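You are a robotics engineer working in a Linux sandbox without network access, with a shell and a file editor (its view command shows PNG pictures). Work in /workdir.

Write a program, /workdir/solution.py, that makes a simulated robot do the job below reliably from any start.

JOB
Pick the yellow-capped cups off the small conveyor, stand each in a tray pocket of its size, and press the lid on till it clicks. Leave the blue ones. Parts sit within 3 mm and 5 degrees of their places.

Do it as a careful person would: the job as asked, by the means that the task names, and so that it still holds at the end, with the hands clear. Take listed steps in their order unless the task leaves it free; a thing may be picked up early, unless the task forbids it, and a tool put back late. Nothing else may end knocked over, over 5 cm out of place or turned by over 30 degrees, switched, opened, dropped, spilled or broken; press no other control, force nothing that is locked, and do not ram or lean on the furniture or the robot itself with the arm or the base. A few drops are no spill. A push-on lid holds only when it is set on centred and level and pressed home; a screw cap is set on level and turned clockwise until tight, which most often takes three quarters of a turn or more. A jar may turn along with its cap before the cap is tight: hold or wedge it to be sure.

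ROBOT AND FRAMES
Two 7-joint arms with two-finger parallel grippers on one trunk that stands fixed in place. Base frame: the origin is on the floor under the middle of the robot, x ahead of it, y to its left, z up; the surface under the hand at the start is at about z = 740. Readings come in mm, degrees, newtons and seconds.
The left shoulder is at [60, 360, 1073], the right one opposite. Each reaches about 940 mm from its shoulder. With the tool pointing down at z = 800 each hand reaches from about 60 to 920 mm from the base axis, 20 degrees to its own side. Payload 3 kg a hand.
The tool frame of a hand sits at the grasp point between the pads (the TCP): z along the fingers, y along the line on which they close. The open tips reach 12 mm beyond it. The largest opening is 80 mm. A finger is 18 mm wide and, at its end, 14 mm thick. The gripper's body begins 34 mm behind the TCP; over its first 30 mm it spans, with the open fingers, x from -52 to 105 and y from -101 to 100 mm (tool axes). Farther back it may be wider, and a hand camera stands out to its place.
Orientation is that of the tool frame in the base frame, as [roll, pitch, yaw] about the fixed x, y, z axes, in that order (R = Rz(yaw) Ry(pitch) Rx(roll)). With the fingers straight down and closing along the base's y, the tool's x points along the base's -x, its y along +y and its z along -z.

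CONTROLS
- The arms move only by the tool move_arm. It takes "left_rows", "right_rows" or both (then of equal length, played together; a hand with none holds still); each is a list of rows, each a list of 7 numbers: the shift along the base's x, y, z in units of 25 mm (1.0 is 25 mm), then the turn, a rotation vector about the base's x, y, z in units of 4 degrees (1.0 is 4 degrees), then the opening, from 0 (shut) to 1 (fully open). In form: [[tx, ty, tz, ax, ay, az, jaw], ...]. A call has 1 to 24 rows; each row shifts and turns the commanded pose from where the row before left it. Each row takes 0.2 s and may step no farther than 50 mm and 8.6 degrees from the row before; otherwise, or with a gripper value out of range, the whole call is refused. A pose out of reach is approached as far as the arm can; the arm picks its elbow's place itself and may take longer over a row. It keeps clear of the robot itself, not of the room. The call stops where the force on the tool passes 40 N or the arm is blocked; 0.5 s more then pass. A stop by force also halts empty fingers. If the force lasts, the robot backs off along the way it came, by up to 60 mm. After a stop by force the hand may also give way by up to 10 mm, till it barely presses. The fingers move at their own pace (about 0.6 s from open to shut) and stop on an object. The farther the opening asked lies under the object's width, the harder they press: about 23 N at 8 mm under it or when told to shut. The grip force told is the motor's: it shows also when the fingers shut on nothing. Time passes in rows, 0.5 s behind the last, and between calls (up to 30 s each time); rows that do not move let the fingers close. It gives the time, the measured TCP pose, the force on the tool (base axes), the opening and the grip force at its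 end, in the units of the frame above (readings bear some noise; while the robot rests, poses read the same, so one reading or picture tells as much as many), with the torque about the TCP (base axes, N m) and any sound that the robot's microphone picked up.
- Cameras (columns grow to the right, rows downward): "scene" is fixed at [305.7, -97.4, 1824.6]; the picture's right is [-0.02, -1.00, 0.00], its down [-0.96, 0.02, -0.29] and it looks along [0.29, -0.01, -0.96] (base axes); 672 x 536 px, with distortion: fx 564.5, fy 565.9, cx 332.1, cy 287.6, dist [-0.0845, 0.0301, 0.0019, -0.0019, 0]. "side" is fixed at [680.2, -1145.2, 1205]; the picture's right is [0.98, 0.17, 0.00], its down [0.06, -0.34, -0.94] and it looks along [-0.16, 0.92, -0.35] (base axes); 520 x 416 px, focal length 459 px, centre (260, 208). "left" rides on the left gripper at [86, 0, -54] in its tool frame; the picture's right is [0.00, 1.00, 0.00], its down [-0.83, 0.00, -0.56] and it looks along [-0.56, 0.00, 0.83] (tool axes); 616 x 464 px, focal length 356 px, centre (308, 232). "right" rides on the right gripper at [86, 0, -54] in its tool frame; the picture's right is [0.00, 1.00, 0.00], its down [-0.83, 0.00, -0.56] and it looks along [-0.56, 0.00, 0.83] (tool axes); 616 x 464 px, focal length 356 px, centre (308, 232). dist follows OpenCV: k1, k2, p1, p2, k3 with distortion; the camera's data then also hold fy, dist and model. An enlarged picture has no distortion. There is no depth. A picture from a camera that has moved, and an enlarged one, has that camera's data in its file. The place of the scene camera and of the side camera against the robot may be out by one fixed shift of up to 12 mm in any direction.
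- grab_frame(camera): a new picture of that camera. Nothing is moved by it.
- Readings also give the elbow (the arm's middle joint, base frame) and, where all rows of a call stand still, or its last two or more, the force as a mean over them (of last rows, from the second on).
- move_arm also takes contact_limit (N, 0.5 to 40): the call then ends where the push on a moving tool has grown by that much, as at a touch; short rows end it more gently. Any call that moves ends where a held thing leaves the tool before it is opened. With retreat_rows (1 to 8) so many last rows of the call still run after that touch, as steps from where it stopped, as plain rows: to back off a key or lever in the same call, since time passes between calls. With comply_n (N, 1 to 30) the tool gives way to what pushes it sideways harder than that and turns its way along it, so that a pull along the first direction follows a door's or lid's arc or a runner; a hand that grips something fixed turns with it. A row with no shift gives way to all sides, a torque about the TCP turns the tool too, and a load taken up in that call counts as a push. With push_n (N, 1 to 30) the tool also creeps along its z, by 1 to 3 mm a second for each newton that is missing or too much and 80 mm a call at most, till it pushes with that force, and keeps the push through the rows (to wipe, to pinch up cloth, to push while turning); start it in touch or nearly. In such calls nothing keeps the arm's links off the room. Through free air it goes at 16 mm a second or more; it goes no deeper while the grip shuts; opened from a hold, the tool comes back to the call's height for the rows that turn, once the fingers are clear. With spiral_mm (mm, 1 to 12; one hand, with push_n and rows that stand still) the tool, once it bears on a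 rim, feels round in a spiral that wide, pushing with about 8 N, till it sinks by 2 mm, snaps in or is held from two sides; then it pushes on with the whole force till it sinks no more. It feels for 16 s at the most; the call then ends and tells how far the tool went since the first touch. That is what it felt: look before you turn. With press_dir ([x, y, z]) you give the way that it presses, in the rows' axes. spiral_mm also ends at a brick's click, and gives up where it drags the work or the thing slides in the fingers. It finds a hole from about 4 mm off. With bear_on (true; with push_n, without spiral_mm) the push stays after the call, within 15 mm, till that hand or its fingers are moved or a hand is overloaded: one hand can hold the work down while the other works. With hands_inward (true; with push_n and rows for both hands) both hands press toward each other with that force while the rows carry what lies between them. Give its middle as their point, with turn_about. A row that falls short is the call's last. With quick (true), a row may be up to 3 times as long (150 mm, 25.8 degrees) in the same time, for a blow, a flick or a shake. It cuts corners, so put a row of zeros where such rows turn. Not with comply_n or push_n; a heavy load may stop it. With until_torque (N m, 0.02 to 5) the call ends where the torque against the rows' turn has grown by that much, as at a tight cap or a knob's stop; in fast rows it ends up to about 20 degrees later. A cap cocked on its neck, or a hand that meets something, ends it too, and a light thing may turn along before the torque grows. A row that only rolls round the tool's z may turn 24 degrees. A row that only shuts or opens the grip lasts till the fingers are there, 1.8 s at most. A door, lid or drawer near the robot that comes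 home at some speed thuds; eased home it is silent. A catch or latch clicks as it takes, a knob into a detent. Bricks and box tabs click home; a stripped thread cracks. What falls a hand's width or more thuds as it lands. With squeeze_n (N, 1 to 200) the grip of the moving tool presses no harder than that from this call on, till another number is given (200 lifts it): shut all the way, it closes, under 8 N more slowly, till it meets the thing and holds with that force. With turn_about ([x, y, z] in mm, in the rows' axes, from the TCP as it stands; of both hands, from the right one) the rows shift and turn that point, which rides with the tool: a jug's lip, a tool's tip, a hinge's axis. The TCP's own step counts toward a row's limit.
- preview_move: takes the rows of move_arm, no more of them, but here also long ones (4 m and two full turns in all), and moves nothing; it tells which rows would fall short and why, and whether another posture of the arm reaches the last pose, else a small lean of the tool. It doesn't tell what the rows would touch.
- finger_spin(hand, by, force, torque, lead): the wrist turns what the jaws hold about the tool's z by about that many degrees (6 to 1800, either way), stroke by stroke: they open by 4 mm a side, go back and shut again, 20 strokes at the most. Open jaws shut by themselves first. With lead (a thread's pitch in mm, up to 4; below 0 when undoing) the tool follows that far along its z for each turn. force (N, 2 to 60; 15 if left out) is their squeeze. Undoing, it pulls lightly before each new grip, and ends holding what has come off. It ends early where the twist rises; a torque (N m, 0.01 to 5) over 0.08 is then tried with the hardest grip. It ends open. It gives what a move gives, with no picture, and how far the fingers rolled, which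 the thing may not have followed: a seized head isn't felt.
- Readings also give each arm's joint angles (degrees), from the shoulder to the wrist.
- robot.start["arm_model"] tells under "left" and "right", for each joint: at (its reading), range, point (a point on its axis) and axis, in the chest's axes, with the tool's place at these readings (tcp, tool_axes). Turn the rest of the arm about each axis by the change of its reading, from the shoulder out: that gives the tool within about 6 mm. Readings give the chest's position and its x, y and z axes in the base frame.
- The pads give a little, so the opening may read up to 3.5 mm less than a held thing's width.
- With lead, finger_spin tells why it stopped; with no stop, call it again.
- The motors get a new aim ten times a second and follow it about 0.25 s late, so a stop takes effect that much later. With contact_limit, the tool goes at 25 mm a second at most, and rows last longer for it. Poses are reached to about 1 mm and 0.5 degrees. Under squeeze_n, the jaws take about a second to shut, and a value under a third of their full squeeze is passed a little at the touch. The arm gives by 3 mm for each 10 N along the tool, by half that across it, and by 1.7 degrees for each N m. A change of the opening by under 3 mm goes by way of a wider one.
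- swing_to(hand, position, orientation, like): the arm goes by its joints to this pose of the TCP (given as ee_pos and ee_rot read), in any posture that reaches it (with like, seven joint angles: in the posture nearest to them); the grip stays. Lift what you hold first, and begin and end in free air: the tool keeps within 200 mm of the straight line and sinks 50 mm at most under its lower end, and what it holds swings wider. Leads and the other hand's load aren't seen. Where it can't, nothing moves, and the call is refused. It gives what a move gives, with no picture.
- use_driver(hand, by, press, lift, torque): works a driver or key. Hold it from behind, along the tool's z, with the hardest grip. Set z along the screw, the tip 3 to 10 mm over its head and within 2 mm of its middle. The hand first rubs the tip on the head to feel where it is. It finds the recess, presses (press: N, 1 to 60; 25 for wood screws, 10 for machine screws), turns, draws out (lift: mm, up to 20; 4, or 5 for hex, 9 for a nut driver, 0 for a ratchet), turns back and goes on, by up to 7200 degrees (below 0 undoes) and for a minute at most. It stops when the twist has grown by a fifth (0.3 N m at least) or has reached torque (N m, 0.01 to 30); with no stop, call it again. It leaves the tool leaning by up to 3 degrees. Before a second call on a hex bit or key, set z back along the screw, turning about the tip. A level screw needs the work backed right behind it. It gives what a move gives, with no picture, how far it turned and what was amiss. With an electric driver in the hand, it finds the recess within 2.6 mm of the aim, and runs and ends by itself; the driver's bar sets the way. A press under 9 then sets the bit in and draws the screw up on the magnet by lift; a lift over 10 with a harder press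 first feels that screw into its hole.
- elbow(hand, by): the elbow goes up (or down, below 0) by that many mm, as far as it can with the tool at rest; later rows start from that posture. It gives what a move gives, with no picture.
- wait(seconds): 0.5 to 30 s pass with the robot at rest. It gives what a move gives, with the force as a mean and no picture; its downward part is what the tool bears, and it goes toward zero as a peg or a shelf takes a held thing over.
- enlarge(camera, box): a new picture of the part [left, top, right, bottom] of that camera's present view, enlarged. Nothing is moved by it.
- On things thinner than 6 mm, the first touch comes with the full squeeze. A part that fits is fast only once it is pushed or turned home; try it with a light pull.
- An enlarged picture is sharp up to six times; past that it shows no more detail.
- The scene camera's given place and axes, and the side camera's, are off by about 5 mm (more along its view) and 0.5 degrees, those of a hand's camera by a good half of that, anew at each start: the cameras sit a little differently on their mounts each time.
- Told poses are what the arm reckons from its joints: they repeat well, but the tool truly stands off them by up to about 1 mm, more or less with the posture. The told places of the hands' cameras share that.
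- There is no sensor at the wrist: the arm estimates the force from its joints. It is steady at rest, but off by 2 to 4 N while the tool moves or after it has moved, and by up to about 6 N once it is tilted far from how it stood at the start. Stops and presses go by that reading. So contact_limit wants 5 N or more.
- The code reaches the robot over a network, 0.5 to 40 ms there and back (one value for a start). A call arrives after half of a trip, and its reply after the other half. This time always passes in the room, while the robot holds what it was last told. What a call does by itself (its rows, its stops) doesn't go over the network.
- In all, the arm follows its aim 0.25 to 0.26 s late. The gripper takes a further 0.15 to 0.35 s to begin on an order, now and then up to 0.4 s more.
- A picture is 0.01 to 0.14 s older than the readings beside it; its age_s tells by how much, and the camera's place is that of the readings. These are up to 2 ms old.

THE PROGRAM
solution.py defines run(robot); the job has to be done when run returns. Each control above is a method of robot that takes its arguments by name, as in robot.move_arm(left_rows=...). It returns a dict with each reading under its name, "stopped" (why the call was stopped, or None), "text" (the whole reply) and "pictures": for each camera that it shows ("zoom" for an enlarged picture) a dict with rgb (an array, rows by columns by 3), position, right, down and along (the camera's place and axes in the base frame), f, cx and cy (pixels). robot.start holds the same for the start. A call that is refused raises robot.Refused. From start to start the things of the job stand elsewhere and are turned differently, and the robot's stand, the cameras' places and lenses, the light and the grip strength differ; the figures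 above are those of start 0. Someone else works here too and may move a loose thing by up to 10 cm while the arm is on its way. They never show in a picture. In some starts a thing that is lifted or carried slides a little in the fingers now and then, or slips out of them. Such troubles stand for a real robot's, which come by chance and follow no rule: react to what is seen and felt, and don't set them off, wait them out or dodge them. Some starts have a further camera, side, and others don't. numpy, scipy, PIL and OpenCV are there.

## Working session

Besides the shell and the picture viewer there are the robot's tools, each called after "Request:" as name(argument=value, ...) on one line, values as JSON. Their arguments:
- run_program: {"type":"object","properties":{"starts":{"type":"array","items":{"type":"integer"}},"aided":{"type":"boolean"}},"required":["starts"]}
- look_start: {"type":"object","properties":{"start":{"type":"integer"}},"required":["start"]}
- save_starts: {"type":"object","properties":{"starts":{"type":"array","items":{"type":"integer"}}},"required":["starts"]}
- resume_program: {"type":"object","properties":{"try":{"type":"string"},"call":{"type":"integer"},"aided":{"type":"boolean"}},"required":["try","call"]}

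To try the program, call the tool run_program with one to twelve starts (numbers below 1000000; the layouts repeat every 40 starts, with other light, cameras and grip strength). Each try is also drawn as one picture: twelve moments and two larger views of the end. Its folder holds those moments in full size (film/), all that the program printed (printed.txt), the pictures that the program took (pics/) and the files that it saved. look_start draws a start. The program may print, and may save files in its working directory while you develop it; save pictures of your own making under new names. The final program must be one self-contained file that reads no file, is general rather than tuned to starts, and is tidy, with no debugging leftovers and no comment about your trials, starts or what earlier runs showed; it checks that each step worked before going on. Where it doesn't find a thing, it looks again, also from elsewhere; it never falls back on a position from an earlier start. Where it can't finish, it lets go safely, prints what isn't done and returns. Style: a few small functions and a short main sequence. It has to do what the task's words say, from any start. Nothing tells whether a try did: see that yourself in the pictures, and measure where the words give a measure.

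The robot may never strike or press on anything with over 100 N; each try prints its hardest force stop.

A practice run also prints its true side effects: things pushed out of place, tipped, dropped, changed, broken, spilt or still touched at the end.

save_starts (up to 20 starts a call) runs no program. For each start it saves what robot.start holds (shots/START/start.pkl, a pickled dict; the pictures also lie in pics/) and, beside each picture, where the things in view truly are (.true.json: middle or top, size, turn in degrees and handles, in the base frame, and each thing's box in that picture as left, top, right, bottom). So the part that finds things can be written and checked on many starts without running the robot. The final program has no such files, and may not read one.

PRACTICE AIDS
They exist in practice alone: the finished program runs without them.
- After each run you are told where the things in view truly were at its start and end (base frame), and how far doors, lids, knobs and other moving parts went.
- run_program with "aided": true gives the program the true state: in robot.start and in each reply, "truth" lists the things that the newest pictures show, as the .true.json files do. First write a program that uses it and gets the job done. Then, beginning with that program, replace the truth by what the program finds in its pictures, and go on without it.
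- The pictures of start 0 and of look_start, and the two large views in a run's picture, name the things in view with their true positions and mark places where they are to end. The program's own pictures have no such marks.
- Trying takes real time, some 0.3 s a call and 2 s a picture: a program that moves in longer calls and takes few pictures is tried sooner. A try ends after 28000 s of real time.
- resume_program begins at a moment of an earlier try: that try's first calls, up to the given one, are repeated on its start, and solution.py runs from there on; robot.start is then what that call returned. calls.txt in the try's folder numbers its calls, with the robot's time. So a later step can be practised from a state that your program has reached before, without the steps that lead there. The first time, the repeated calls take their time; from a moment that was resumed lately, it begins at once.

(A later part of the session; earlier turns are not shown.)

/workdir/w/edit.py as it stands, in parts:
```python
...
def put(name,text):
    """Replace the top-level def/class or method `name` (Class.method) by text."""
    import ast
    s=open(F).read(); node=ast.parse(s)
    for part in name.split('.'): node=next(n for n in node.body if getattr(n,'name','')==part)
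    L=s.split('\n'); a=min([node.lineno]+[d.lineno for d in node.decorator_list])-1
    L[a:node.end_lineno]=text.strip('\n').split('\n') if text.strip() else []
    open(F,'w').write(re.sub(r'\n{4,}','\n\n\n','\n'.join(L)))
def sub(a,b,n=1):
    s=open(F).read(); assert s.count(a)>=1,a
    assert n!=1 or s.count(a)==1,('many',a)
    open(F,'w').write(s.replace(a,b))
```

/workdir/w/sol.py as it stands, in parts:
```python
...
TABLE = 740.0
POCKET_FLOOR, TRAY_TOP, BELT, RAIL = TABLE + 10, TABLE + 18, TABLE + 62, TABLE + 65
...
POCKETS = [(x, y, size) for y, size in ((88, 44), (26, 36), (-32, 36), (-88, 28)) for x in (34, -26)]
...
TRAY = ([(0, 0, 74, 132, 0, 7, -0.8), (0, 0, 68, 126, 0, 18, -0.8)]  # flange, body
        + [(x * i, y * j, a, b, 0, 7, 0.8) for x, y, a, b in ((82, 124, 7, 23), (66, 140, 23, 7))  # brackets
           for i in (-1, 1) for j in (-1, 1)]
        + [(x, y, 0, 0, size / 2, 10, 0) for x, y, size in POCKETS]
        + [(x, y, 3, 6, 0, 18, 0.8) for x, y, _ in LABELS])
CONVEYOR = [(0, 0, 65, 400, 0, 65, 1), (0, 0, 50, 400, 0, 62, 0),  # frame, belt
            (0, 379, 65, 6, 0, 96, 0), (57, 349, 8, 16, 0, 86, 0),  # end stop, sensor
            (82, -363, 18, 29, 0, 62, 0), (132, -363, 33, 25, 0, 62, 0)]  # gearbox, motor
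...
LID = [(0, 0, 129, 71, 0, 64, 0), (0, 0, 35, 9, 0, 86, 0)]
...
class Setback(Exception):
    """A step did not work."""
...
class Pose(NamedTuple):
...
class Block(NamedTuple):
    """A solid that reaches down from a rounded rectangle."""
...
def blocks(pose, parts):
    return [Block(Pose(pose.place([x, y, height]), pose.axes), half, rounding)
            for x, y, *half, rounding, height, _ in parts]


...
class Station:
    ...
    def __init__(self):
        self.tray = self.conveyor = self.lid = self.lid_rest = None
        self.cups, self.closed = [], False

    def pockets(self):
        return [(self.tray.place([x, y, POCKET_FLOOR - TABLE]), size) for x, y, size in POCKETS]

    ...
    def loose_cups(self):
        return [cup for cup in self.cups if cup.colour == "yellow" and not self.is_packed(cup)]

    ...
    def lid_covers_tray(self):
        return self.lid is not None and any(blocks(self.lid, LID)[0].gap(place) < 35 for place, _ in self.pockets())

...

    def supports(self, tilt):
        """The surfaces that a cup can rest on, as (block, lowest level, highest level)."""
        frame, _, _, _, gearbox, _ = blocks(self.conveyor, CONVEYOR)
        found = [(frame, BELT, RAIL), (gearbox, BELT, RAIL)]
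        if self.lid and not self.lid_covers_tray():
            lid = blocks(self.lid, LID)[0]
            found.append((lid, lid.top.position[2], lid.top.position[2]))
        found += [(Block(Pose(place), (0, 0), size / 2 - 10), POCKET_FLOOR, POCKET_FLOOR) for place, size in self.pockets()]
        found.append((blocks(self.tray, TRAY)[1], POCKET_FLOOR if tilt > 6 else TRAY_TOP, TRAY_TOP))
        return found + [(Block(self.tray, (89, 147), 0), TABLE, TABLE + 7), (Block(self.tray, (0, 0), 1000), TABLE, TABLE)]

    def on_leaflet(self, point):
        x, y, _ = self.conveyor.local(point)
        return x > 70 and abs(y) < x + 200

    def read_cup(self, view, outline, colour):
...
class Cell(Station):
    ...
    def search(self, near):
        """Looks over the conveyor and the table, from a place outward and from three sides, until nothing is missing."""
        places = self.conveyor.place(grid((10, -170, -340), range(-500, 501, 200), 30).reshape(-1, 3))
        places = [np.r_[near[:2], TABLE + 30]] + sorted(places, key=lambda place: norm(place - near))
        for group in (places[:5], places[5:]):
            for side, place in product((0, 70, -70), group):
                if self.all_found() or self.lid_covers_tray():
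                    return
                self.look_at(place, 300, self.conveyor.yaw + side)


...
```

```bash
cd /workdir; sed -n 730,1021p w/sol.py; cat w/wrap.py w/drop.py w/build.sh w/brief.sh
```

```text
def onto_table(cell, arm, hold, without=None):
    """Ranked poses that leave the held cup in the open: upright if the hand can lean far enough, else lying."""
    lean, obstacles = np.clip(hold.lean, *LEAN_RANGE), cell.obstacles(without)
    if abs(hold.lean - lean) > 25:
        lean = hold.lean - np.sign(hold.lean) * LYING_TILT
    spots = cell.tray.place([(-160, -120, 0), (-160, 0, 0), (-160, 120, 0), (-80, -240, 0), (-80, 240, 0)])
    free = [spot for spot in spots if all(block.gap(spot) > 55 for block in obstacles[1:])]
    return [(cost + 150 + 3 * abs(hold.lean - lean), pose) for cost, pose in releases(arm, hold, free, lean, obstacles)]


def first_reached(arm, ranked):
    return next((pose for _, pose in ranked[:8] if arm.reaches(pose)), None)


def plan_cap_grasp(cell, cup):
    """Chooses the arm and the grasp with which the cup can be both taken by its cap and put down."""
    obstacles, plans = cell.obstacles(without=cup), []
    for lean, arm in product(sorted(range(-110, 111, 5), key=abs), cell.arms):
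        if plans and abs(lean) > abs(plans[0][-1]) + 25:
            break
        if takes := cap_grasps(arm, cup, lean, obstacles):
            hold = Hold(cup.size, takes[0][1].local(cup.middle), lean)
            if puts := into_pocket(cell, arm, hold, cup) or onto_table(cell, arm, hold, cup):
                cost = takes[0][0] + puts[0][0] + abs(lean) + 12 * (arm is not cell.arm)
                plans.append((cost, arm, takes, puts, lean))
    for _, arm, takes, puts, lean in sorted(plans, key=lambda plan: plan[0]):
        cell.change_to(arm)
        if (pose := first_reached(arm, takes)) and first_reached(arm, puts):
            hold = Hold(cup.size, pose.local(cup.middle) * [1, 0, 1], lean)
            return Grasp(pose, jaw_for(cup.size), (0.8 * cup.size - 4, 0.8 * cup.size + 2.5), hold)
    return None


def plan_rough_grasp(cell, cup):
    """Chooses the arm and a grasp that will do to lift a hemmed-in cup into the open."""
    plans = [(takes, arm) for arm in cell.arms if (takes := rough_grasps(arm, cup, cell.obstacles(without=cup)))]
    for takes, arm in sorted(plans, key=lambda plan: plan[0][0][0] + 30 * (plan[1] is not cell.arm)):
        cell.change_to(arm)
        if pose := first_reached(arm, takes):
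            lean = LYING_TILT * (cup.tilt > 45) - np.degrees(np.arcsin(pose.axes[2, 0]))
            return Grasp(pose, 2 * abs(cup.span(pose)).max() + 6, (3, 70), Hold(cup.size, pose.local(cup.middle), lean))
    return None


def plan_grasp(cell, cup):
    return (len(cup.tried) % 4 < 3 and plan_cap_grasp(cell, cup)) or plan_rough_grasp(cell, cup)


# ---------------------------------------------------------------- the job

def survey(cell):
    """Finds the tray, calibrates both hand cameras on its labels, and finds the conveyor, the cups and the lid."""
    slant = (0, 15, -15)[len(cell.setbacks) % 3]  # each new attempt looks from elsewhere
    cell.use(cell.arms[0])
    views = {arm: [cell.use(arm).look_at(np.array([x, y * arm.side, TABLE]), 520, slant)
                   for x, y in ((580, 250), (750, 430), (750, 100))] for arm in cell.arms[::-1]}
    cell.tray = find_fixture(sum(views.values(), []), TRAY, "tray")
    for arm in cell.arms:
        labels = cell.tray.place(LABELS.mean(axis=0))
        yaw, _ = cell.use(arm).twist(Pose(labels))
        around = [arm.look_at(labels, distance, yaw + slant + twist * arm.side)
                  for twist, distance in ((110, 240), (40, 380), (-10, 240), (-110, 240))]
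        cell.tray, arm.mount = fit_tray(around, cell.tray, arm.mount, slack=3)
    views = [view.remount(arm.mount) for arm in cell.arms for view in views[arm]]
    cell.conveyor = find_fixture(views, CONVEYOR, "conveyor", cell.tray.yaw + np.arange(-90, 90, 3))
    for view in views:
        cell.update(view)
    cell.search(cell.conveyor.position)
    cell.lid_rest = cell.lid


def grip(arm, grasp):
    """Lowers the open fingers round a thing, shuts them and lifts it; sets it back if the grip is not sound."""
    across, arm.jaw = grasp.pose.axes[:, 1], grasp.opening
    clear = grasp.pose.shifted(30 * unit(UP - across[2] * across))
    arm.travel(clear.raised_to(TRAVEL))
    touched = arm.feel(clear, grasp.pose) and norm(arm.pose.position - grasp.pose.position) > 3
    if not touched and not arm.set_jaw(0) and grasp.widths[0] < arm.opening < grasp.widths[1]:
        arm.load = grasp.load
        arm.move(clear)
        if arm.opening > grasp.widths[0]:
            return
        arm.feel(grasp.pose)
    arm.load = None
    arm.set_jaw(grasp.opening)
    arm.move(arm.pose.shifted(clear.position - grasp.pose.position))
    raise Setback("the hand met something on the way down" if touched else "the grip did not hold")


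def put_down(cell):
    """Sets what the hand holds on a free part of the table, or else on what is under it, and lets go."""
    arm = cell.arm
    goal = arm.load if isinstance(arm.load, Pose) else first_reached(arm, onto_table(cell, arm, arm.load))
    if goal:
        cell.carry(goal.shifted(65 * UP), LID_TRAVEL if goal is arm.load else TRAVEL)
    arm.feel(goal.shifted(-2 * UP) if goal else arm.pose.shifted((TABLE - arm.pose.position[2]) * UP))
    arm.let_go()
    cell.look_at(np.r_[arm.pose.position[:2], TABLE + 30], 300, cell.conveyor.yaw)


def look_closely(cell, cup, grasp):
    """The cup as it is now, seen from over the grasp or else from one of three sides."""
    arm = cell.arm
    for side in (None, 0, 80, -80) if grasp and cup.tilt < 30 else (0, 80, -80):
        if side is None:
            arm.travel(grasp.pose.raised_to(TRAVEL))
        view = arm.look() if side is None else arm.look_at(cup.middle, 190, cell.conveyor.yaw + side)
        cell.update(view)
        near = [other for other in cell.cups if other.tried is cup.tried]
        if not near:
            break
        if near[0].seen_in is view or cell.is_packed(near[0]):
            return near[0]
    cell.cups = [other for other in cell.cups if other not in near]
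    raise Setback("a cup is not as it was seen before")


def pick_cup(cell, cup):
    """Goes over a cup, measures it again with the hand that is to take it, and picks it up if there is room."""
    grasp = plan_grasp(cell, cup)
    for _ in range(3):
        arm, cup = cell.arm, look_closely(cell, cup, grasp)
        grasp = plan_grasp(cell, cup)
        if cell.arm is arm:
            break
    if grasp:
        cup.tried.append(grasp.pose.axes[:, 1])
        grip(cell.arm, grasp)
        cell.cups = [other for other in cell.cups if other.tried is not cup.tried]
    return bool(grasp)


def seat_cup(cell):
    """Lowers the held cup into a pocket of its size and lets go; returns False if it does not reach the floor."""
    arm = cell.arm
    goal = first_reached(arm, into_pocket(cell, arm, arm.load))
    if not goal or arm.opening < 0.6 * arm.load.size:
        return False
    floor = min((place for place, _ in cell.pockets()), key=lambda place: norm(place - goal.place(arm.load.middle)))
    cell.carry(goal.shifted(65 * UP))
    if arm.feel(goal.shifted(24 * UP)) or arm.opening < 0.6 * arm.load.size:
        return False
    view = arm.look()
    hold = arm.load = measure_hold(view, arm.pose, arm.load)
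    ranked = releases(arm, hold, [floor], hold.lean, cell.obstacles())
    goal = next((pose for _, pose in ranked if pose.axes[:, 1] @ goal.axes[:, 1] > 0.99), None)
    if not goal:
        return False
    arm.feel(goal.shifted(14 * UP), goal.shifted(-3 * UP))
    if 2.5 < arm.pose.position[2] - goal.position[2] < 12:
        arm.stay(4, push_n=8, spiral_mm=5, press_dir=[0, 0, -1])
    if arm.pose.position[2] - goal.position[2] > 3:
        return False
    arm.let_go()
    cell.cups.append(Cup("yellow", hold.size, floor + CAP_MIDDLE * hold.size * UP, UP, view))
    return True


def make_room(cell, cup):
    """Moves the yellow-capped cup that stands closest to a hemmed-in one out of the way."""
    near = [other for other in cell.cups if other.colour == "yellow" and 20 < norm(other.middle - cup.middle) < 75]
    if not any(pick_cup(cell, other) for other in sorted(near, key=lambda other: norm(other.middle - cup.middle))):
        cup.tried.append(UP)
        raise Setback("there is no room to grip a cup")
    put_down(cell)


def pack_cup(cell):
    """Packs the next cup, from large to small. Fallen ones are stood up first, while there is room round them."""
    if not cell.loose_cups():
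        raise Setback("a yellow-capped cup is missing")
    cup = min(cell.loose_cups(), key=lambda cup: (
        len(cup.tried) // 3, cup.tilt < 20, -cup.size, norm(cup.middle - cell.arm.shoulder)))
    if not pick_cup(cell, cup):
        make_room(cell, cup)
    elif not seat_cup(cell):
        put_down(cell)
    cell.inspect_tray()


def on_handle(arm, lid):
    """The hand's pose on the handle of a lid with this pose, the way round that suits the wrist."""
    poses = [Pose(lid.place((HANDLE_HEIGHT + 6) * UP), lid.axes @ hand_axes(yaw)) for yaw in (0, 180)]
    return min(poses, key=lambda pose: abs(arm.twist(pose)[1]))


def pick_lid(cell):
    """Measures the lid again from close by and picks it up by its handle."""
    if not cell.lid:
        raise Setback("the lid is missing")
    lid, cell.lid = cell.lid, None
    arm = cell.arm
    for side in (0, 70, -70):
        if not cell.lid:
            cell.update(arm.look_at(lid.place(HANDLE_HEIGHT * UP), 190, sum(arm.twist(on_handle(arm, lid))) + side))
    if not cell.lid or norm(cell.lid.position - lid.position) > 40:
        raise Setback("the lid is not where it was seen before")
    grip(arm, Grasp(on_handle(arm, cell.lid), 40, (14, 21), on_handle(arm, cell.lid_rest or cell.lid)))
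    cell.lid, arm.clicked = None, False


def handle_offset(arm):
    """How far the middle of the held lid's handle lies from the middle of the grip, along the handle."""
    view, hand = arm.look(), arm.pose
    for outline in view.outlines("blue"):
        planes = view.tangent_planes(outline)
        if len(planes) > 15:
            _, sight, misfit = fit_handle(planes, hand.axes[None])
            along, across, down = hand.local(view.eye + sight)
            if misfit < 0.5 and abs(across) < 4 and abs(down) < 20:
                return along
    raise Setback("the lid does not hang straight in the hand")


def close_tray(cell):
    """Sets the lid on the full tray, presses until it clicks, and looks at it from above."""
    arm = cell.arm
    pick_lid(cell)
    goal = on_handle(arm, Pose(cell.tray.place(LID_SEAT * UP), cell.tray.axes @ turn(90 * UP)))
    cell.carry(goal.shifted(75 * UP), LID_TRAVEL)
    goal = goal.shifted(-handle_offset(arm) * goal.axes[:, 0])
    arm.feel(goal.shifted(60 * UP), goal.shifted(-3 * UP))
    for force in (22, 30):
        if not arm.clicked and arm.pose.position[2] - goal.position[2] < 16:
            arm.stay(10, push_n=force, **({"spiral_mm": 5} if force > 22 else {}))
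    if not arm.clicked:
        raise Setback("the lid did not click")
    arm.let_go()
    cell.update(arm.look_at(goal.position, 190, cell.tray.yaw))
    cell.search(goal.position)
    cell.closed = cell.lid_covers_tray()


def next_step(cell):
    """Does the next piece of the job that what has been seen calls for."""
    if cell.missing() and not cell.lid_covers_tray():
        return pack_cup(cell)
    places = [pose.position for pose in (cell.lid, cell.lid_rest, cell.tray) if pose]
    arm = min(cell.arms, key=lambda arm: max(norm(place - arm.shoulder) for place in places))
    if cell.lid_covers_tray():
        cell.use(arm)
        pick_lid(cell)
        put_down(cell)
        cell.inspect_tray()
    elif arm is not cell.arm:
        cell.change_to(arm)
    else:
        close_tray(cell)


def recover(cell):
    """Sets down whatever the hand still holds, and looks for what has moved or fallen."""
    place = cell.arm.pose.position
    cell.arm.stay(5)
    if cell.arm.load:
        put_down(cell)
    cell.look_at(np.r_[place[:2], TABLE + 30], 300, cell.conveyor.yaw)
    if not cell.lid_covers_tray():
        cell.inspect_tray()
    cell.search(place)


def work(cell):
    """Takes step after step until the lid has clicked, and takes stock again after each one that fails."""
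    step = survey
    for _ in range(70):
        if cell.closed:
            return
        try:
            step(cell)
            step = next_step
        except Setback as setback:
            cell.setbacks.append(str(setback))
            if len(cell.setbacks) > 20 or sum("missing" in reason for reason in cell.setbacks) > 2:
                raise
            print(f"Looking again: {setback}.")
            step = recover if cell.conveyor else survey
    raise Setback("too many steps were needed")


def run(robot):
    cell = Cell(robot)
    try:
        work(cell)
        print("Done: the cups are packed and the lid has clicked.")
    except (Setback, robot.Refused) as reason:
        print(f"Not done: {reason}. The lid is not pressed on. Pockets still empty: {cell.missing()}.")
    with suppress(Setback, robot.Refused):
        if cell.arm.load:
            put_down(cell)
    with suppress(Setback, robot.Refused):
        cell.arm.park()


# ======== development logging ========
import pickle as _pk, time as _tm, traceback as _tb
np.set_printoptions(precision=1, suppress=True, linewidth=200)
import builtins as _bi
_OUT = []
def print(*a): _OUT.append(' '.join(map(str, a)))
_LOG = []; _S = dict(truth={}, n=0, t=0)
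def _truth(r):
    T = r.get('truth')
    if not T: return
    old = _S.get('last', []); _S['last'] = T; c = _S.get('cell')
    if not c or c.arm.name + '_ee_pos' not in r: return
    a = c.arm; hand = Pose(np.array(r[a.name + '_ee_pos']), Rotation.from_euler('xyz', r[a.name + '_ee_rot'], degrees=True).as_matrix())
    held = None
    if a.load:
        held = min(T, key=lambda t: norm(t['centre'] - hand.position) + 100 * (('lid' in t['name']) != isinstance(a.load, Pose))); loc = hand.local(np.array(held['centre']))
        if _S.get('loc') is not None and norm(loc - _S['loc']) > 3: print('EVENT slide', held['name'], loc - _S['loc'], 'tilt', held['tilt'], 't', r['time'])
        _S['loc'] = loc
    else: _S['loc'] = None
    if [t['name'] for t in T] == [t['name'] for t in old]:
        for t, o in zip(T, old):
            if t is not held and norm(np.subtract(t['centre'], o['centre'])) > 6: print('EVENT moved', t['name'], o['centre'], t['centre'], 'tilt', t['tilt'], 't', r['time'])
class _Robot:
    def __init__(s, r): s._r = r; s.start = r.start; s.Refused = r.Refused; _truth(r.start)
    def __getattr__(s, name):
        f = getattr(s._r, name)
        def call(**k):
            r = f(**k); _S['n'] += 1; _truth(r)
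            if name == 'move_arm':
                n = 'left' if 'left_rows' in k else 'right'; _S['t'] = r['time']
                print(f"  #{_S['n']} t{r['time']:.0f}", n[0], len(k[n + '_rows']), {a: b for a, b in k.items() if 'rows' not in a} or '', r[n + '_ee_pos'], r[n + '_ee_rot'], 'F', r[n + '_wrist_force'], 'op', r[n + '_opening'], (r['stopped'] or '')[:90], r.get('heard') or '')
            elif name == 'preview_move' and 'would fall short' in r['text']: print('  PREVIEW short', r['text'][:300].replace('\n', ' '))
            return r
        return call
def _near(p, word=''):
    T = [t for t in _S.get('last', []) if word in t['name']]
    if not T: return ''
    t = min(T, key=lambda t: norm(np.array(t['centre']) - p))
    return f"[true {t['name'][:8]} d={p - np.array(t['centre'])} tilt {t.get('tilt')} yaw {t['yaw']}]"
def _cup(c): return f"{c.colour[0]}{c.size}({c.middle[0]:.0f},{c.middle[1]:.0f},{c.middle[2]:.0f})" + (f"/{c.tilt:.0f}" if c.tilt else '')
_look = Arm.look
def _look2(s):
    v = _look(s); v.index = len(_LOG)
    _LOG.append(dict(n=_S['n'], arm=s.name, opening=s.opening, pose=tuple(s.pose), told=tuple(v.told), f=v.f, centre=v.centre, truth=_S.get('last'), tag=[f.name for f in _tb.extract_stack()[:-1] if not f.name.startswith(('_', '<', 'look_at'))][-1]))
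    print(f"  #{_S['n']} PIC {v.index} {_LOG[-1]['tag']}")
    return v
Arm.look = _look2
_MOVES = []
_move = Arm.move
def _move2(s, *way, **k):
    a = s.pose; r = _move(s, *way, **k); _MOVES.append((_S['n'], s.name, bool(k), bool(r), a.position, way[-1].position, s.pose.position, turn_vector(s.pose.axes @ way[-1].axes.T))); return r
Arm.move = _move2
_upd = Station.update
def _upd2(s, v, **k):
    _upd(s, v, **k)
    print('   seen', ' '.join(_cup(c) + ('*' if s.is_packed(c) else '') for c in s.cups if c.seen_in is v), '| loose', len(s.loose_cups()), 'missing', s.missing(), f'lid {s.lid.position} {s.lid.yaw:.1f}' if s.lid else '')
Station.update = _upd2
def _trace(name, show):
    f = globals()[name]
    def _g(*a, **k):
        t = _tm.process_time(); r = f(*a, **k); print(name.upper(), show(r, *a), f'({_tm.process_time() - t:.1f}s)'); return r
    globals()[name] = _g
_trace('find_fixture', lambda r, *a: f"{r.position} {r.yaw:.2f}")
_trace('fit_tray', lambda r, *a: f"{r[0].position} {r[0].yaw:.2f} " + (str(np.round(r[1], 2).tolist()) if len(a[0]) > 1 else ''))
_trace('plan_grasp', lambda r, cell, c: f"{_cup(c)} az {bearing(c.axis):.0f} {cell.arm.name} " + (f"{'ROUGH ' * (r.widths[0] == 3)}yaw {sum(cell.arm.twist(r.pose)):.0f} lean {r.load.lean:.0f} at {r.load.middle} op {r.opening:.0f}" if r else 'NONE') + f" {_near(c.at(.6), 'cup')}")
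def _mh(r, v, hand, h):
    _LOG[v.index]['hold'] = tuple(h)
    return f"{h.size} change {r.middle - h.middle} lean {h.lean:.1f}->{r.lean:.1f} {_near(hand.place(r.middle) + .05 * h.size * UP, 'cup')}"
_trace('measure_hold', _mh)
_init = Cell.__init__
def _init2(s, r): _init(s, r); _S['cell'] = s
Cell.__init__ = _init2
_run = run
def run(robot):
    try: _run(_Robot(robot))
    except Exception: print(_tb.format_exc())
    c = _S['cell']
    _pk.dump(dict(log=_LOG, moves=_MOVES, mounts={a.name: a.mount for a in c.arms}, tray=c.tray and tuple(c.tray), conveyor=c.conveyor and tuple(c.conveyor)), open('log.pkl', 'wb'))
    print('END t', _S['t'], 'calls', _S['n'], 'pics', len(_LOG))
    open('log.txt', 'w').write('\n'.join(_OUT) + '\n')
    _bi.print('\n'.join([l[:130] for l in _OUT if l.startswith(('Not', 'Done', 'END', 'Trace'))]))

# ======== development: opens the fingers mid-carry to exercise the recovery ========
_send = Arm.send
_D = dict(cup=3, lid=1, rng=None)
def _send2(s, rows, **k):
    if _D['rng'] is None: _D['rng'] = np.random.default_rng(int(abs(sum(s.robot.start['left_ee_pos'])) * 10) + int(s.robot.start['pictures']['scene']['rgb'][::50, ::50].sum()))
    kind = 'lid' if isinstance(s.load, Pose) else 'cup'
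    if s.load and not k and len(rows) > 5 and _D[kind] and _D['rng'].random() < (0.45 if kind == 'cup' else 1):
        _D[kind] -= 1; n = int(_D['rng'].integers(1, min(len(rows), 18) + 1)); rows = [list(r) for r in (rows + [[0] * 7] * 3)[:n + 2]]
        for r in rows[n - 1:]: r[6] = (s.opening + 10) / 80
        print('EVENT test drop', kind, n)
        load, s.load = s.load, None; _send(s, rows); s.load = load
        s.load = None; raise Setback('what the hand held has slipped out')
    return _send(s, rows, **k)
Arm.send = _send2
#!/bin/bash
cd /workdir; cat w/sol.py w/wrap.py $1 > solution.py; python3 -c "import solution"
#!/bin/bash
# key events of runs
for d in "$@"; do for r in /workdir/runs/$d; do echo "== $(basename $r)"; grep -n "^Look\|^Not\|^Done\|^END\|^Trace\|^EVENT\|ROUGH\|NONE\|passed its limit\|blocked\|PLAN_GRASP.*)/[0-9][0-9]" $r/log.txt | cut -c1-${W:-150}; done; done
```

```bash
cd /workdir; ls runs | tail -12; sed -n 40,62p runs/020_start25/log.txt | cut -c1-220; echo ....; sed -n 225,245p runs/020_start29/log.txt | cut -c1-220
```

```text
015_start22
015_start23
015_start24
016_start21
017_start22
018_start22
019_start22
020_start25
020_start26
020_start27
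020_start28
020_start29
   seen y36(746,-126,824)/9 y36(747,-354,823)/7 y44(727,-190,827) b44(755,-260,828)/5 | loose 7 missing 8 lid [454.  294.4 740. ] 119.5
   seen y36(746,-129,827)/9 y36(749,-354,823)/5 y28(729,-449,819)/5 y44(728,-190,827) b44(756,-260,828)/5 b28(743,-69,822)/7 | loose 8 missing 8 lid [454.  294.4 740. ] 119.5
   seen y44(765,203,828)/4 y36(752,-124,822) y36(750,-354,823) y36(736,35,823)/4 y28(728,-448,819)/8 y44(730,-190,827) y28(700,-38,820)/14 b44(757,-260,827) b36(748,130,824)/4 b28(748,-65,818) | loose 8 missing 8 lid [45
PLAN_GRASP y44(730,-190,827) az 0 right yaw 160 lean 0 at [0.  0.  3.1] op 46 [true large ye d=[0.8 0.1 1.1] tilt 0 yaw -53.0] (0.9s)
  #35 t63 r 6  [730.0, -190.7, 899.7] [179.8, 0.0, -20.0] F [-2.0, -0.2, -0.7] op 80.0  
  #36 PIC 14 look_closely
   seen y36(752,-124,822) y44(760,-189,826) b28(747,-65,818) b44(758,-259,826) | loose 9 missing 8 lid [454.  294.4 740. ] 119.5
  #37 t68 r 21  [709.3, -190.3, 931.1] [180.0, -0.4, 180.0] F [-0.9, -2.2, 0.7] op 80.0  
  #38 PIC 15 look_closely
   seen y44(760,-190,826) y36(751,-125,822) b44(758,-260,826) b28(746,-65,818) | loose 9 missing 8 lid [454.  294.4 740. ] 119.5
  #39 t72 r 11  [725.8, -210.0, 931.0] [179.9, 0.0, -99.7] F [-0.3, 0.1, -0.8] op 80.0  
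  #40 PIC 16 look_closely
   seen y36(736,31,823)/4 y28(701,-38,819)/9 y36(752,-126,823) y44(760,-190,826) b28(747,-68,819)/8 b44(758,-260,826) | loose 9 missing 8 lid [454.  294.4 740. ] 119.5
  #41 t78 r 19  [721.8, -172.6, 931.1] [-180.0, 0.3, 113.7] F [-0.9, 0.2, -0.3] op 80.0  
  #42 PIC 17 look_closely
   seen y36(750,-353,823) y44(759,-189,826) y36(751,-123,822) b44(758,-259,827) | loose 9 missing 8 lid [454.  294.4 740. ] 119.5
Looking again: a cup is not as it was seen before.
  #43 t80 r 5  [721.9, -172.2, 931.7] [-180.0, 0.3, 114.0] F [-0.3, -0.1, -0.1] op 80.0  
  #44 t82 r 9  [640.5, -171.9, 964.1] [-179.6, 0.1, -179.8] F [1.1, -1.3, -0.9] op 80.0  
  #45 PIC 18 recover
   seen y44(759,-190,827) y36(752,-125,822) y28(700,-39,820)/12 b28(747,-65,818) | loose 8 missing 8 lid [454.  294.4 740. ] 119.5
  #46 t84 r 5  [521.5, -70.7, 911.8] [179.9, -0.1, 179.8] F [-0.4, -1.1, 0.7] op 80.0  
  #47 PIC 19 inspect_tray
....
  #197 t279 r 15  [650.8, -143.8, 838.7] [-179.8, 0.0, 150.3] F [-0.7, 0.3, 1.4] op 27.5  
  #198 t282 r 2 {'contact_limit': 8} [649.0, -144.6, 797.4] [-179.9, 0.1, 149.9] F [0.2, 0.3, 1.2] op 27.5  
  #199 PIC 41 seat_cup
MEASURE_HOLD 36 change [-0.9 -0.  -0.6] lean 0.0->0.5 [true medium y d=[-0.2 -0.   0.6] tilt 1 yaw -136.0] (0.7s)
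  #200 t284 r 2 {'contact_limit': 8} [649.2, -144.6, 772.5] [179.9, 0.5, 149.9] F [0.1, 0.9, 1.4] op 27.5 stopped in row 2 (right hand): the force on the tool changed by as much as was asked; the  
  #201 t286 r 1  [649.2, -144.6, 772.4] [179.9, 0.5, 149.9] F [0.1, 0.5, 1.2] op 38.6  
  #202 t287 r 4  [648.4, -144.2, 900.5] [179.8, 0.6, 149.9] F [0.3, -0.9, -1.0] op 38.6  
  #203 t289 r 4  [571.8, -171.7, 911.4] [179.8, 0.2, -179.6] F [0.6, 0.1, 0.0] op 79.8  
  #204 PIC 42 inspect_tray
FIT_TRAY [ 615.7 -170.5  740. ] 0.29  (0.0s)
   seen y28(755,-106,819)/9 b28(794,-164,818)/5 | loose 2 missing 2 lid [489.8 227.8 740. ] 42.3
PLAN_GRASP y28(755,-106,819)/9 az 6 right yaw 6 lean 0 at [0.  0.  7.6] op 33 [true small ye d=[-1.2  1.4  0.8] tilt 7 yaw 99.0] (0.8s)
  #207 t292 r 5  [755.9, -104.4, 900.1] [-179.8, -9.3, -174.6] F [0.3, -1.5, 0.6] op 79.8  
  #208 PIC 43 look_closely
   seen  | loose 1 missing 2 lid [489.8 227.8 740. ] 42.3
Looking again: a cup is not as it was seen before.
  #209 t294 r 5  [755.9, -104.9, 899.8] [-179.8, -9.1, -174.7] F [-0.1, -0.8, 1.0] op 79.8  
  #210 t296 r 3  [674.2, -104.9, 964.7] [-179.7, -0.4, -179.5] F [0.3, 0.3, 0.7] op 79.8  
  #211 PIC 44 recover
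   seen y28(784,-51,818) b28(796,-164,818) | loose 2 missing 2 lid [489.8 227.8 740. ] 42.3
  #212 t298 r 4  [571.8, -170.1, 911.0] [-180.0, 0.1, -179.5] F [0.4, 0.4, 0.0] op 79.8  
```

```bash
cd /workdir; cp w/sol.py w/sol_v3.py; cat w/edit.py; awk 'length>120{print FILENAME": "FNR": "length}' w/sol.py; python3 -m pyflakes w/sol.py 2>&1 | head; grep -n "missing()" w/sol.py
```

```text
import re
F='/workdir/w/sol.py'
def put(name,text):
    """Replace the top-level def/class or method `name` (Class.method) by text."""
    import ast
    s=open(F).read(); node=ast.parse(s)
    for part in name.split('.'): node=next(n for n in node.body if getattr(n,'name','')==part)
    L=s.split('\n'); a=min([node.lineno]+[d.lineno for d in node.decorator_list])-1
    L[a:node.end_lineno]=text.strip('\n').split('\n') if text.strip() else []
    open(F,'w').write(re.sub(r'\n{4,}','\n\n\n','\n'.join(L)))
def sub(a,b,n=1):
    s=open(F).read(); assert s.count(a)>=1,a
    assert n!=1 or s.count(a)==1,('many',a)
    open(F,'w').write(s.replace(a,b))
w/sol.py: 421: 124
w/sol.py: 423: 123
w/sol.py: 644: 121
python3.13: No module named pyflakes
395:        return self.lid is not None and len(self.loose_cups()) >= self.missing()
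965:    if cell.missing() and not cell.lid_covers_tray():
1016:        print(f"Not done: {reason}. The lid is not pressed on. Pockets still empty: {cell.missing()}.")
```

```bash
cd /workdir/w; cat > e1.py <<'EOF'
from edit import *
sub('''        self.cups, self.closed = [], False
''','''        self.cups, self.closed = [], False
        self.counted, self.expected = 0, len(POCKETS)  # yellow-capped cups seen at first, and to be packed
''')
put('Station.missing','''
    def packed(self):
        return sum(map(self.is_packed, self.cups))

    def missing(self):
        return max(self.expected - self.packed(), 0)
''')
put('Station.supports','''
    def supports(self, tilt):
        """The surfaces that a cup can rest on, as (block, lowest level, highest level)."""
        frame, _, _, _, gearbox, _ = blocks(self.conveyor, CONVEYOR)
        yield frame, BELT, RAIL
        yield gearbox, BELT, RAIL
        if self.lid and not self.lid_covers_tray():
            lid = blocks(self.lid, LID)[0]
            yield lid, lid.top.position[2], lid.top.position[2]
        for place, size in self.pockets():
            yield Block(Pose(place), (0, 0), size / 2 - 10), POCKET_FLOOR, POCKET_FLOOR
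        yield blocks(self.tray, TRAY)[1], POCKET_FLOOR if tilt > 6 else TRAY_TOP, TRAY_TOP
        yield Block(self.tray, (89, 147), 0), TABLE, TABLE + 7
        yield Block(self.tray, (0, 0), 1000), TABLE, TABLE
''')
sub('''"""Looks over the conveyor and the table, from a place outward and from three sides, until nothing is missing."""''',
    '''"""Looks over the conveyor and the table, from a place outward and from three sides, until all is found."""''')
sub('''    cell.lid_rest = cell.lid
''','''    cell.lid_rest, cell.counted = cell.lid, cell.packed() + len(cell.loose_cups())
''')
sub('''def pack_cup(cell):
    """Packs the next cup, from large to small. Fallen ones are stood up first, while there is room round them."""
    if not cell.loose_cups():
        raise Setback("a yellow-capped cup is missing")
''','''def look_for_more(cell):
    """With a pocket free and no cup in sight, searches again; it may stay empty only if no cup has been lost."""
    cell.search(cell.conveyor.position)
    if not cell.loose_cups():
        if cell.packed() < max(cell.counted, 1):
            raise Setback("a yellow-capped cup is missing")
        cell.expected = cell.packed()


def pack_cup(cell):
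    """Packs the next cup, from large to small. Fallen ones are stood up first, while there is room round them."""
''')
sub('''        return pack_cup(cell)
''','''        return pack_cup(cell) if cell.loose_cups() else look_for_more(cell)
''')
sub('''Pockets still empty: {cell.missing()}.''','''Cups still to pack: {cell.missing()}.''')
EOF
python3 e1.py; cd ..; awk 'length>120{print FILENAME": "FNR": "length}' w/sol.py; export OMP_NUM_THREADS=1; w/build.sh w/drop.py; echo ok
```

```text
ok
```

Request:
run_program(starts=[61,62,63,40,59,43], aided=true)

```text
start 61: the program ran to its end; ended at 472 s after 294 calls; force stops 0; side effects: none; picture: runs/021_start61/film.png
truly, at the start (base frame, mm): large yellow-capped cup middle [760.0, 206.0, 828.0], turned -88.0 degrees; large yellow-capped cup middle [732.0, -240.0, 828.0], turned -58.0 degrees; medium yellow-capped cup middle [682.0, 169.0, 826.0], turned -76.0 degrees; medium yellow-capped cup middle [767.0, 23.0, 823.0], turned 155.0 degrees; medium yellow-capped cup middle [761.0, -173.0, 823.0], turned 67.0 degrees; medium yellow-capped cup middle [774.0, -404.0, 823.0], turned 122.0 degrees; small yellow-capped cup middle [756.0, 135.0, 819.0], turned 57.0 degrees; small yellow-capped cup middle [774.0, -503.0, 819.0], turned -96.0 degrees; clear lid middle [486.0, 244.0, 783.0], turned 77.0 degrees; black pocket tray middle [565.0, -120.0, 749.0], turned -90.0 degrees; small blue-capped cup middle [747.0, -115.0, 819.0], turned -70.0 degrees; large blue-capped cup middle [757.0, -310.0, 828.0], turned -50.0 degrees; medium blue-capped cup middle [749.0, 80.0, 823.0], turned -90.0 degrees
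truly, at the end (base frame, mm): large yellow-capped cup middle [601.0, -32.0, 776.0], turned -88.0 degrees; large yellow-capped cup middle [541.0, -31.0, 776.0], turned -58.0 degrees; medium yellow-capped cup middle [540.0, -94.0, 771.0], turned -89.0 degrees; medium yellow-capped cup middle [599.0, -94.0, 771.0], turned -95.0 degrees; medium yellow-capped cup middle [540.0, -152.0, 771.0], turned 38.0 degrees; medium yellow-capped cup middle [601.0, -151.0, 771.0], turned 141.0 degrees; small yellow-capped cup middle [601.0, -207.0, 767.0], turned 27.0 degrees; small yellow-capped cup middle [539.0, -207.0, 767.0], turned -55.0 degrees; clear lid middle [566.0, -120.0, 789.0], turned 90.0 degrees; scrap tray middle [570.0, -810.0, 757.0], turned -90.0 degrees
Done: the cups are packed and the lid has clicked.
END t 472.0 calls 294 pics 60

start 62: the program ran to its end; ended at 403 s after 256 calls; force stops 0; side effects: none; picture: runs/021_start62/film.png
truly, at the start (base frame, mm): large yellow-capped cup middle [744.0, 166.0, 828.0], turned -26.0 degrees; large yellow-capped cup middle [729.0, -290.0, 828.0], turned -53.0 degrees; medium yellow-capped cup middle [738.0, 91.0, 823.0], turned -25.0 degrees; medium yellow-capped cup middle [736.0, -24.0, 823.0], turned 3.0 degrees; medium yellow-capped cup middle [759.0, -225.0, 823.0], turned 58.0 degrees; medium yellow-capped cup middle [749.0, -486.0, 823.0], turned 64.0 degrees; small yellow-capped cup middle [757.0, -104.0, 819.0], turned 107.0 degrees; small yellow-capped cup middle [712.0, -544.0, 819.0], turned 25.0 degrees; clear lid middle [497.0, 101.0, 783.0], turned 177.0 degrees; large blue-capped cup middle [757.0, -360.0, 828.0], turned -50.0 degrees; small blue-capped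 cup middle [747.0, -165.0, 819.0], turned -70.0 degrees; black pocket tray middle [565.0, -170.0, 749.0], turned -90.0 degrees; medium blue-capped cup middle [749.0, 30.0, 823.0], turned -90.0 degrees; cup kit leaflet middle [954.0, -102.0, 873.0], turned -90.0 degrees
truly, at the end (base frame, mm): large yellow-capped cup middle [601.0, -82.0, 776.0], turned -1.0 degrees; large yellow-capped cup middle [542.0, -81.0, 776.0], turned -52.0 degrees; medium yellow-capped cup middle [541.0, -200.0, 771.0], turned -21.0 degrees; medium yellow-capped cup middle [541.0, -142.0, 771.0], turned -92.0 degrees; medium yellow-capped cup middle [601.0, -201.0, 771.0], turned 29.0 degrees; medium yellow-capped cup middle [601.0, -142.0, 771.0], turned 34.0 degrees; small yellow-capped cup middle [599.0, -257.0, 767.0], turned 107.0 degrees; small yellow-capped cup middle [540.0, -256.0, 767.0], turned 26.0 degrees; clear lid middle [566.0, -169.0, 789.0], turned 90.0 degrees; scrap tray middle [570.0, -860.0, 757.0], turned -90.0 degrees
Done: the cups are packed and the lid has clicked.
END t 403.0 calls 256 pics 53

start 63: the program ran to its end; ended at 576 s after 383 calls; force stops 0; side effects: none; picture: runs/021_start63/film.png
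truly, at the start (base frame, mm): large yellow-capped cup middle [769.0, 81.0, 828.0], turned 174.0 degrees; large yellow-capped cup middle [729.0, -390.0, 828.0], turned -53.0 degrees; medium yellow-capped cup middle [766.0, 14.0, 823.0], turned -163.0 degrees; medium yellow-capped cup middle [729.0, -133.0, 823.0], turned 170.0 degrees; medium yellow-capped cup middle [759.0, -325.0, 823.0], turned 58.0 degrees; medium yellow-capped cup middle [755.0, -551.0, 823.0], turned -50.0 degrees; small yellow-capped cup middle [730.0, -190.0, 819.0], turned -65.0 degrees; small yellow-capped cup middle [788.0, -621.0, 821.0], turned 1.0 degrees; clear lid middle [474.0, 39.0, 783.0], turned 180.0 degrees; black pocket tray middle [565.0, -270.0, 749.0], turned -90.0 degrees; small blue-capped cup middle [747.0, -265.0, 819.0], turned -70.0 degrees; medium blue-capped cup middle [749.0, -70.0, 823.0], turned -90.0 degrees; large blue-capped cup middle [757.0, -460.0, 828.0], turned -50.0 degrees
truly, at the end (base frame, mm): large yellow-capped cup middle [540.0, -183.0, 776.0], turned 21.0 degrees; large yellow-capped cup middle [601.0, -182.0, 776.0], turned -66.0 degrees; medium yellow-capped cup middle [539.0, -244.0, 771.0], turned 133.0 degrees; medium yellow-capped cup middle [541.0, -303.0, 771.0], turned -174.0 degrees; medium yellow-capped cup middle [601.0, -303.0, 771.0], turned 58.0 degrees; medium yellow-capped cup middle [600.0, -245.0, 771.0], turned -49.0 degrees; small yellow-capped cup middle [601.0, -358.0, 767.0], turned -65.0 degrees; small yellow-capped cup middle [541.0, -359.0, 767.0], turned -69.0 degrees; clear lid middle [566.0, -270.0, 789.0], turned -90.0 degrees
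Done: the cups are packed and the lid has clicked.
END t 575.6 calls 383 pics 79

start 40: the program ran to its end; ended at 586 s after 371 calls; force stops 0; side effects: none; picture: runs/021_start40/film.png
truly, at the start (base frame, mm): large yellow-capped cup middle [777.0, 129.0, 828.0], turned -73.0 degrees; large yellow-capped cup middle [779.0, -340.0, 828.0], turned -53.0 degrees; medium yellow-capped cup middle [792.0, 55.0, 823.0], turned 25.0 degrees; medium yellow-capped cup middle [785.0, -144.0, 823.0], turned 65.0 degrees; medium yellow-capped cup middle [809.0, -275.0, 823.0], turned 58.0 degrees; medium yellow-capped cup middle [851.0, -591.0, 826.0], turned 78.0 degrees; small yellow-capped cup middle [705.0, -159.0, 752.0], turned -57.0 degrees; small yellow-capped cup middle [798.0, -557.0, 819.0], turned 170.0 degrees; clear lid middle [448.0, 98.0, 783.0], turned -168.0 degrees; black pocket tray middle [615.0, -220.0, 749.0], turned -90.0 degrees; medium blue-capped cup middle [799.0, -20.0, 823.0], turned -90.0 degrees; small blue-capped cup middle [797.0, -215.0, 819.0], turned -70.0 degrees; large blue-capped cup middle [807.0, -410.0, 828.0], turned -50.0 degrees
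truly, at the end (base frame, mm): large yellow-capped cup middle [590.0, -132.0, 776.0], turned -27.0 degrees; large yellow-capped cup middle [648.0, -132.0, 776.0], turned -56.0 degrees; medium yellow-capped cup middle [590.0, -194.0, 771.0], turned -39.0 degrees; medium yellow-capped cup middle [650.0, -251.0, 771.0], turned 65.0 degrees; medium yellow-capped cup middle [590.0, -251.0, 771.0], turned 28.0 degrees; medium yellow-capped cup middle [648.0, -193.0, 771.0], turned -121.0 degrees; small yellow-capped cup middle [650.0, -306.0, 767.0], turned 171.0 degrees; small yellow-capped cup middle [589.0, -307.0, 767.0], turned 166.0 degrees; clear lid middle [616.0, -219.0, 789.0], turned -90.0 degrees
Done: the cups are packed and the lid has clicked.
END t 586.3 calls 371 pics 89

start 59: the program ran to its end; ended at 551 s after 341 calls; force stops 0; side effects: none; picture: runs/021_start59/film.png
truly, at the start (base frame, mm): large yellow-capped cup middle [768.0, 174.0, 828.0], turned -112.0 degrees; large yellow-capped cup middle [729.0, -290.0, 828.0], turned -53.0 degrees; medium yellow-capped cup middle [724.0, 91.0, 823.0], turned -18.0 degrees; medium yellow-capped cup middle [786.0, 99.0, 825.0], turned -53.0 degrees; medium yellow-capped cup middle [759.0, -225.0, 823.0], turned 58.0 degrees; medium yellow-capped cup middle [834.0, -541.0, 823.0], turned -10.0 degrees; small yellow-capped cup middle [713.0, -88.0, 819.0], turned -163.0 degrees; small yellow-capped cup middle [761.0, -632.0, 752.0], turned -121.0 degrees; clear lid middle [473.0, 170.0, 783.0], turned 112.0 degrees; black pocket tray middle [565.0, -170.0, 749.0], turned -90.0 degrees; small blue-capped cup middle [747.0, -165.0, 819.0], turned -70.0 degrees;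 large blue-capped cup middle [757.0, -360.0, 828.0], turned -50.0 degrees; medium blue-capped cup middle [749.0, 30.0, 823.0], turned -90.0 degrees
truly, at the end (base frame, mm): large yellow-capped cup middle [542.0, -81.0, 778.0], turned -78.0 degrees; large yellow-capped cup middle [601.0, -82.0, 780.0], turned -58.0 degrees; medium yellow-capped cup middle [540.0, -202.0, 773.0], turned -38.0 degrees; medium yellow-capped cup middle [540.0, -143.0, 773.0], turned -129.0 degrees; medium yellow-capped cup middle [601.0, -202.0, 775.0], turned 55.0 degrees; medium yellow-capped cup middle [600.0, -145.0, 775.0], turned 151.0 degrees; small yellow-capped cup middle [539.0, -257.0, 768.0], turned -156.0 degrees; small yellow-capped cup middle [599.0, -258.0, 770.0], turned 105.0 degrees; clear lid middle [566.0, -170.0, 792.0], turned 89.0 degrees; scrap tray middle [570.0, -860.0, 757.0], turned -90.0 degrees
Done: the cups are packed and the lid has clicked.
END t 550.8 calls 341 pics 68

start 43: the program ran to its end; ended at 490 s after 317 calls; force stops 1, the hardest at 40 N; side effects: none; picture: runs/021_start43/film.png
truly, at the start (base frame, mm): large yellow-capped cup middle [712.0, 169.0, 830.0], turned -166.0 degrees; large yellow-capped cup middle [729.0, -290.0, 828.0], turned -53.0 degrees; medium yellow-capped cup middle [724.0, 101.0, 823.0], turned -22.0 degrees; medium yellow-capped cup middle [788.0, -31.0, 826.0], turned 165.0 degrees; medium yellow-capped cup middle [759.0, -225.0, 823.0], turned 58.0 degrees; medium yellow-capped cup middle [728.0, -494.0, 823.0], turned 90.0 degrees; small yellow-capped cup middle [727.0, -77.0, 819.0], turned 128.0 degrees; small yellow-capped cup middle [700.0, -352.0, 821.0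], turned -83.0 degrees; clear lid middle [425.0, 126.0, 783.0], turned -20.0 degrees; medium blue-capped cup middle [749.0, 30.0, 823.0], turned -90.0 degrees; large blue-capped cup middle [757.0, -360.0, 828.0], turned -50.0 degrees; small blue-capped cup middle [747.0, -165.0, 819.0], turned -70.0 degrees; black pocket tray middle [565.0, -170.0, 749.0], turned -90.0 degrees
truly, at the end (base frame, mm): large yellow-capped cup middle [540.0, -83.0, 776.0], turned 149.0 degrees; large yellow-capped cup middle [599.0, -83.0, 776.0], turned -55.0 degrees; medium yellow-capped cup middle [599.0, -145.0, 771.0], turned -52.0 degrees; medium yellow-capped cup middle [541.0, -145.0, 771.0], turned -148.0 degrees; medium yellow-capped cup middle [599.0, -203.0, 771.0], turned 58.0 degrees; medium yellow-capped cup middle [541.0, -202.0, 771.0], turned 89.0 degrees; small yellow-capped cup middle [601.0, -258.0, 767.0], turned 128.0 degrees; small yellow-capped cup middle [539.0, -259.0, 767.0], turned -42.0 degrees; clear lid middle [566.0, -171.0, 789.0], turned -90.0 degrees; scrap tray middle [570.0, -860.0, 757.0], turned -90.0 degrees
Done: the cups are packed and the lid has clicked.
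END t 489.5 calls 317 pics 69
```

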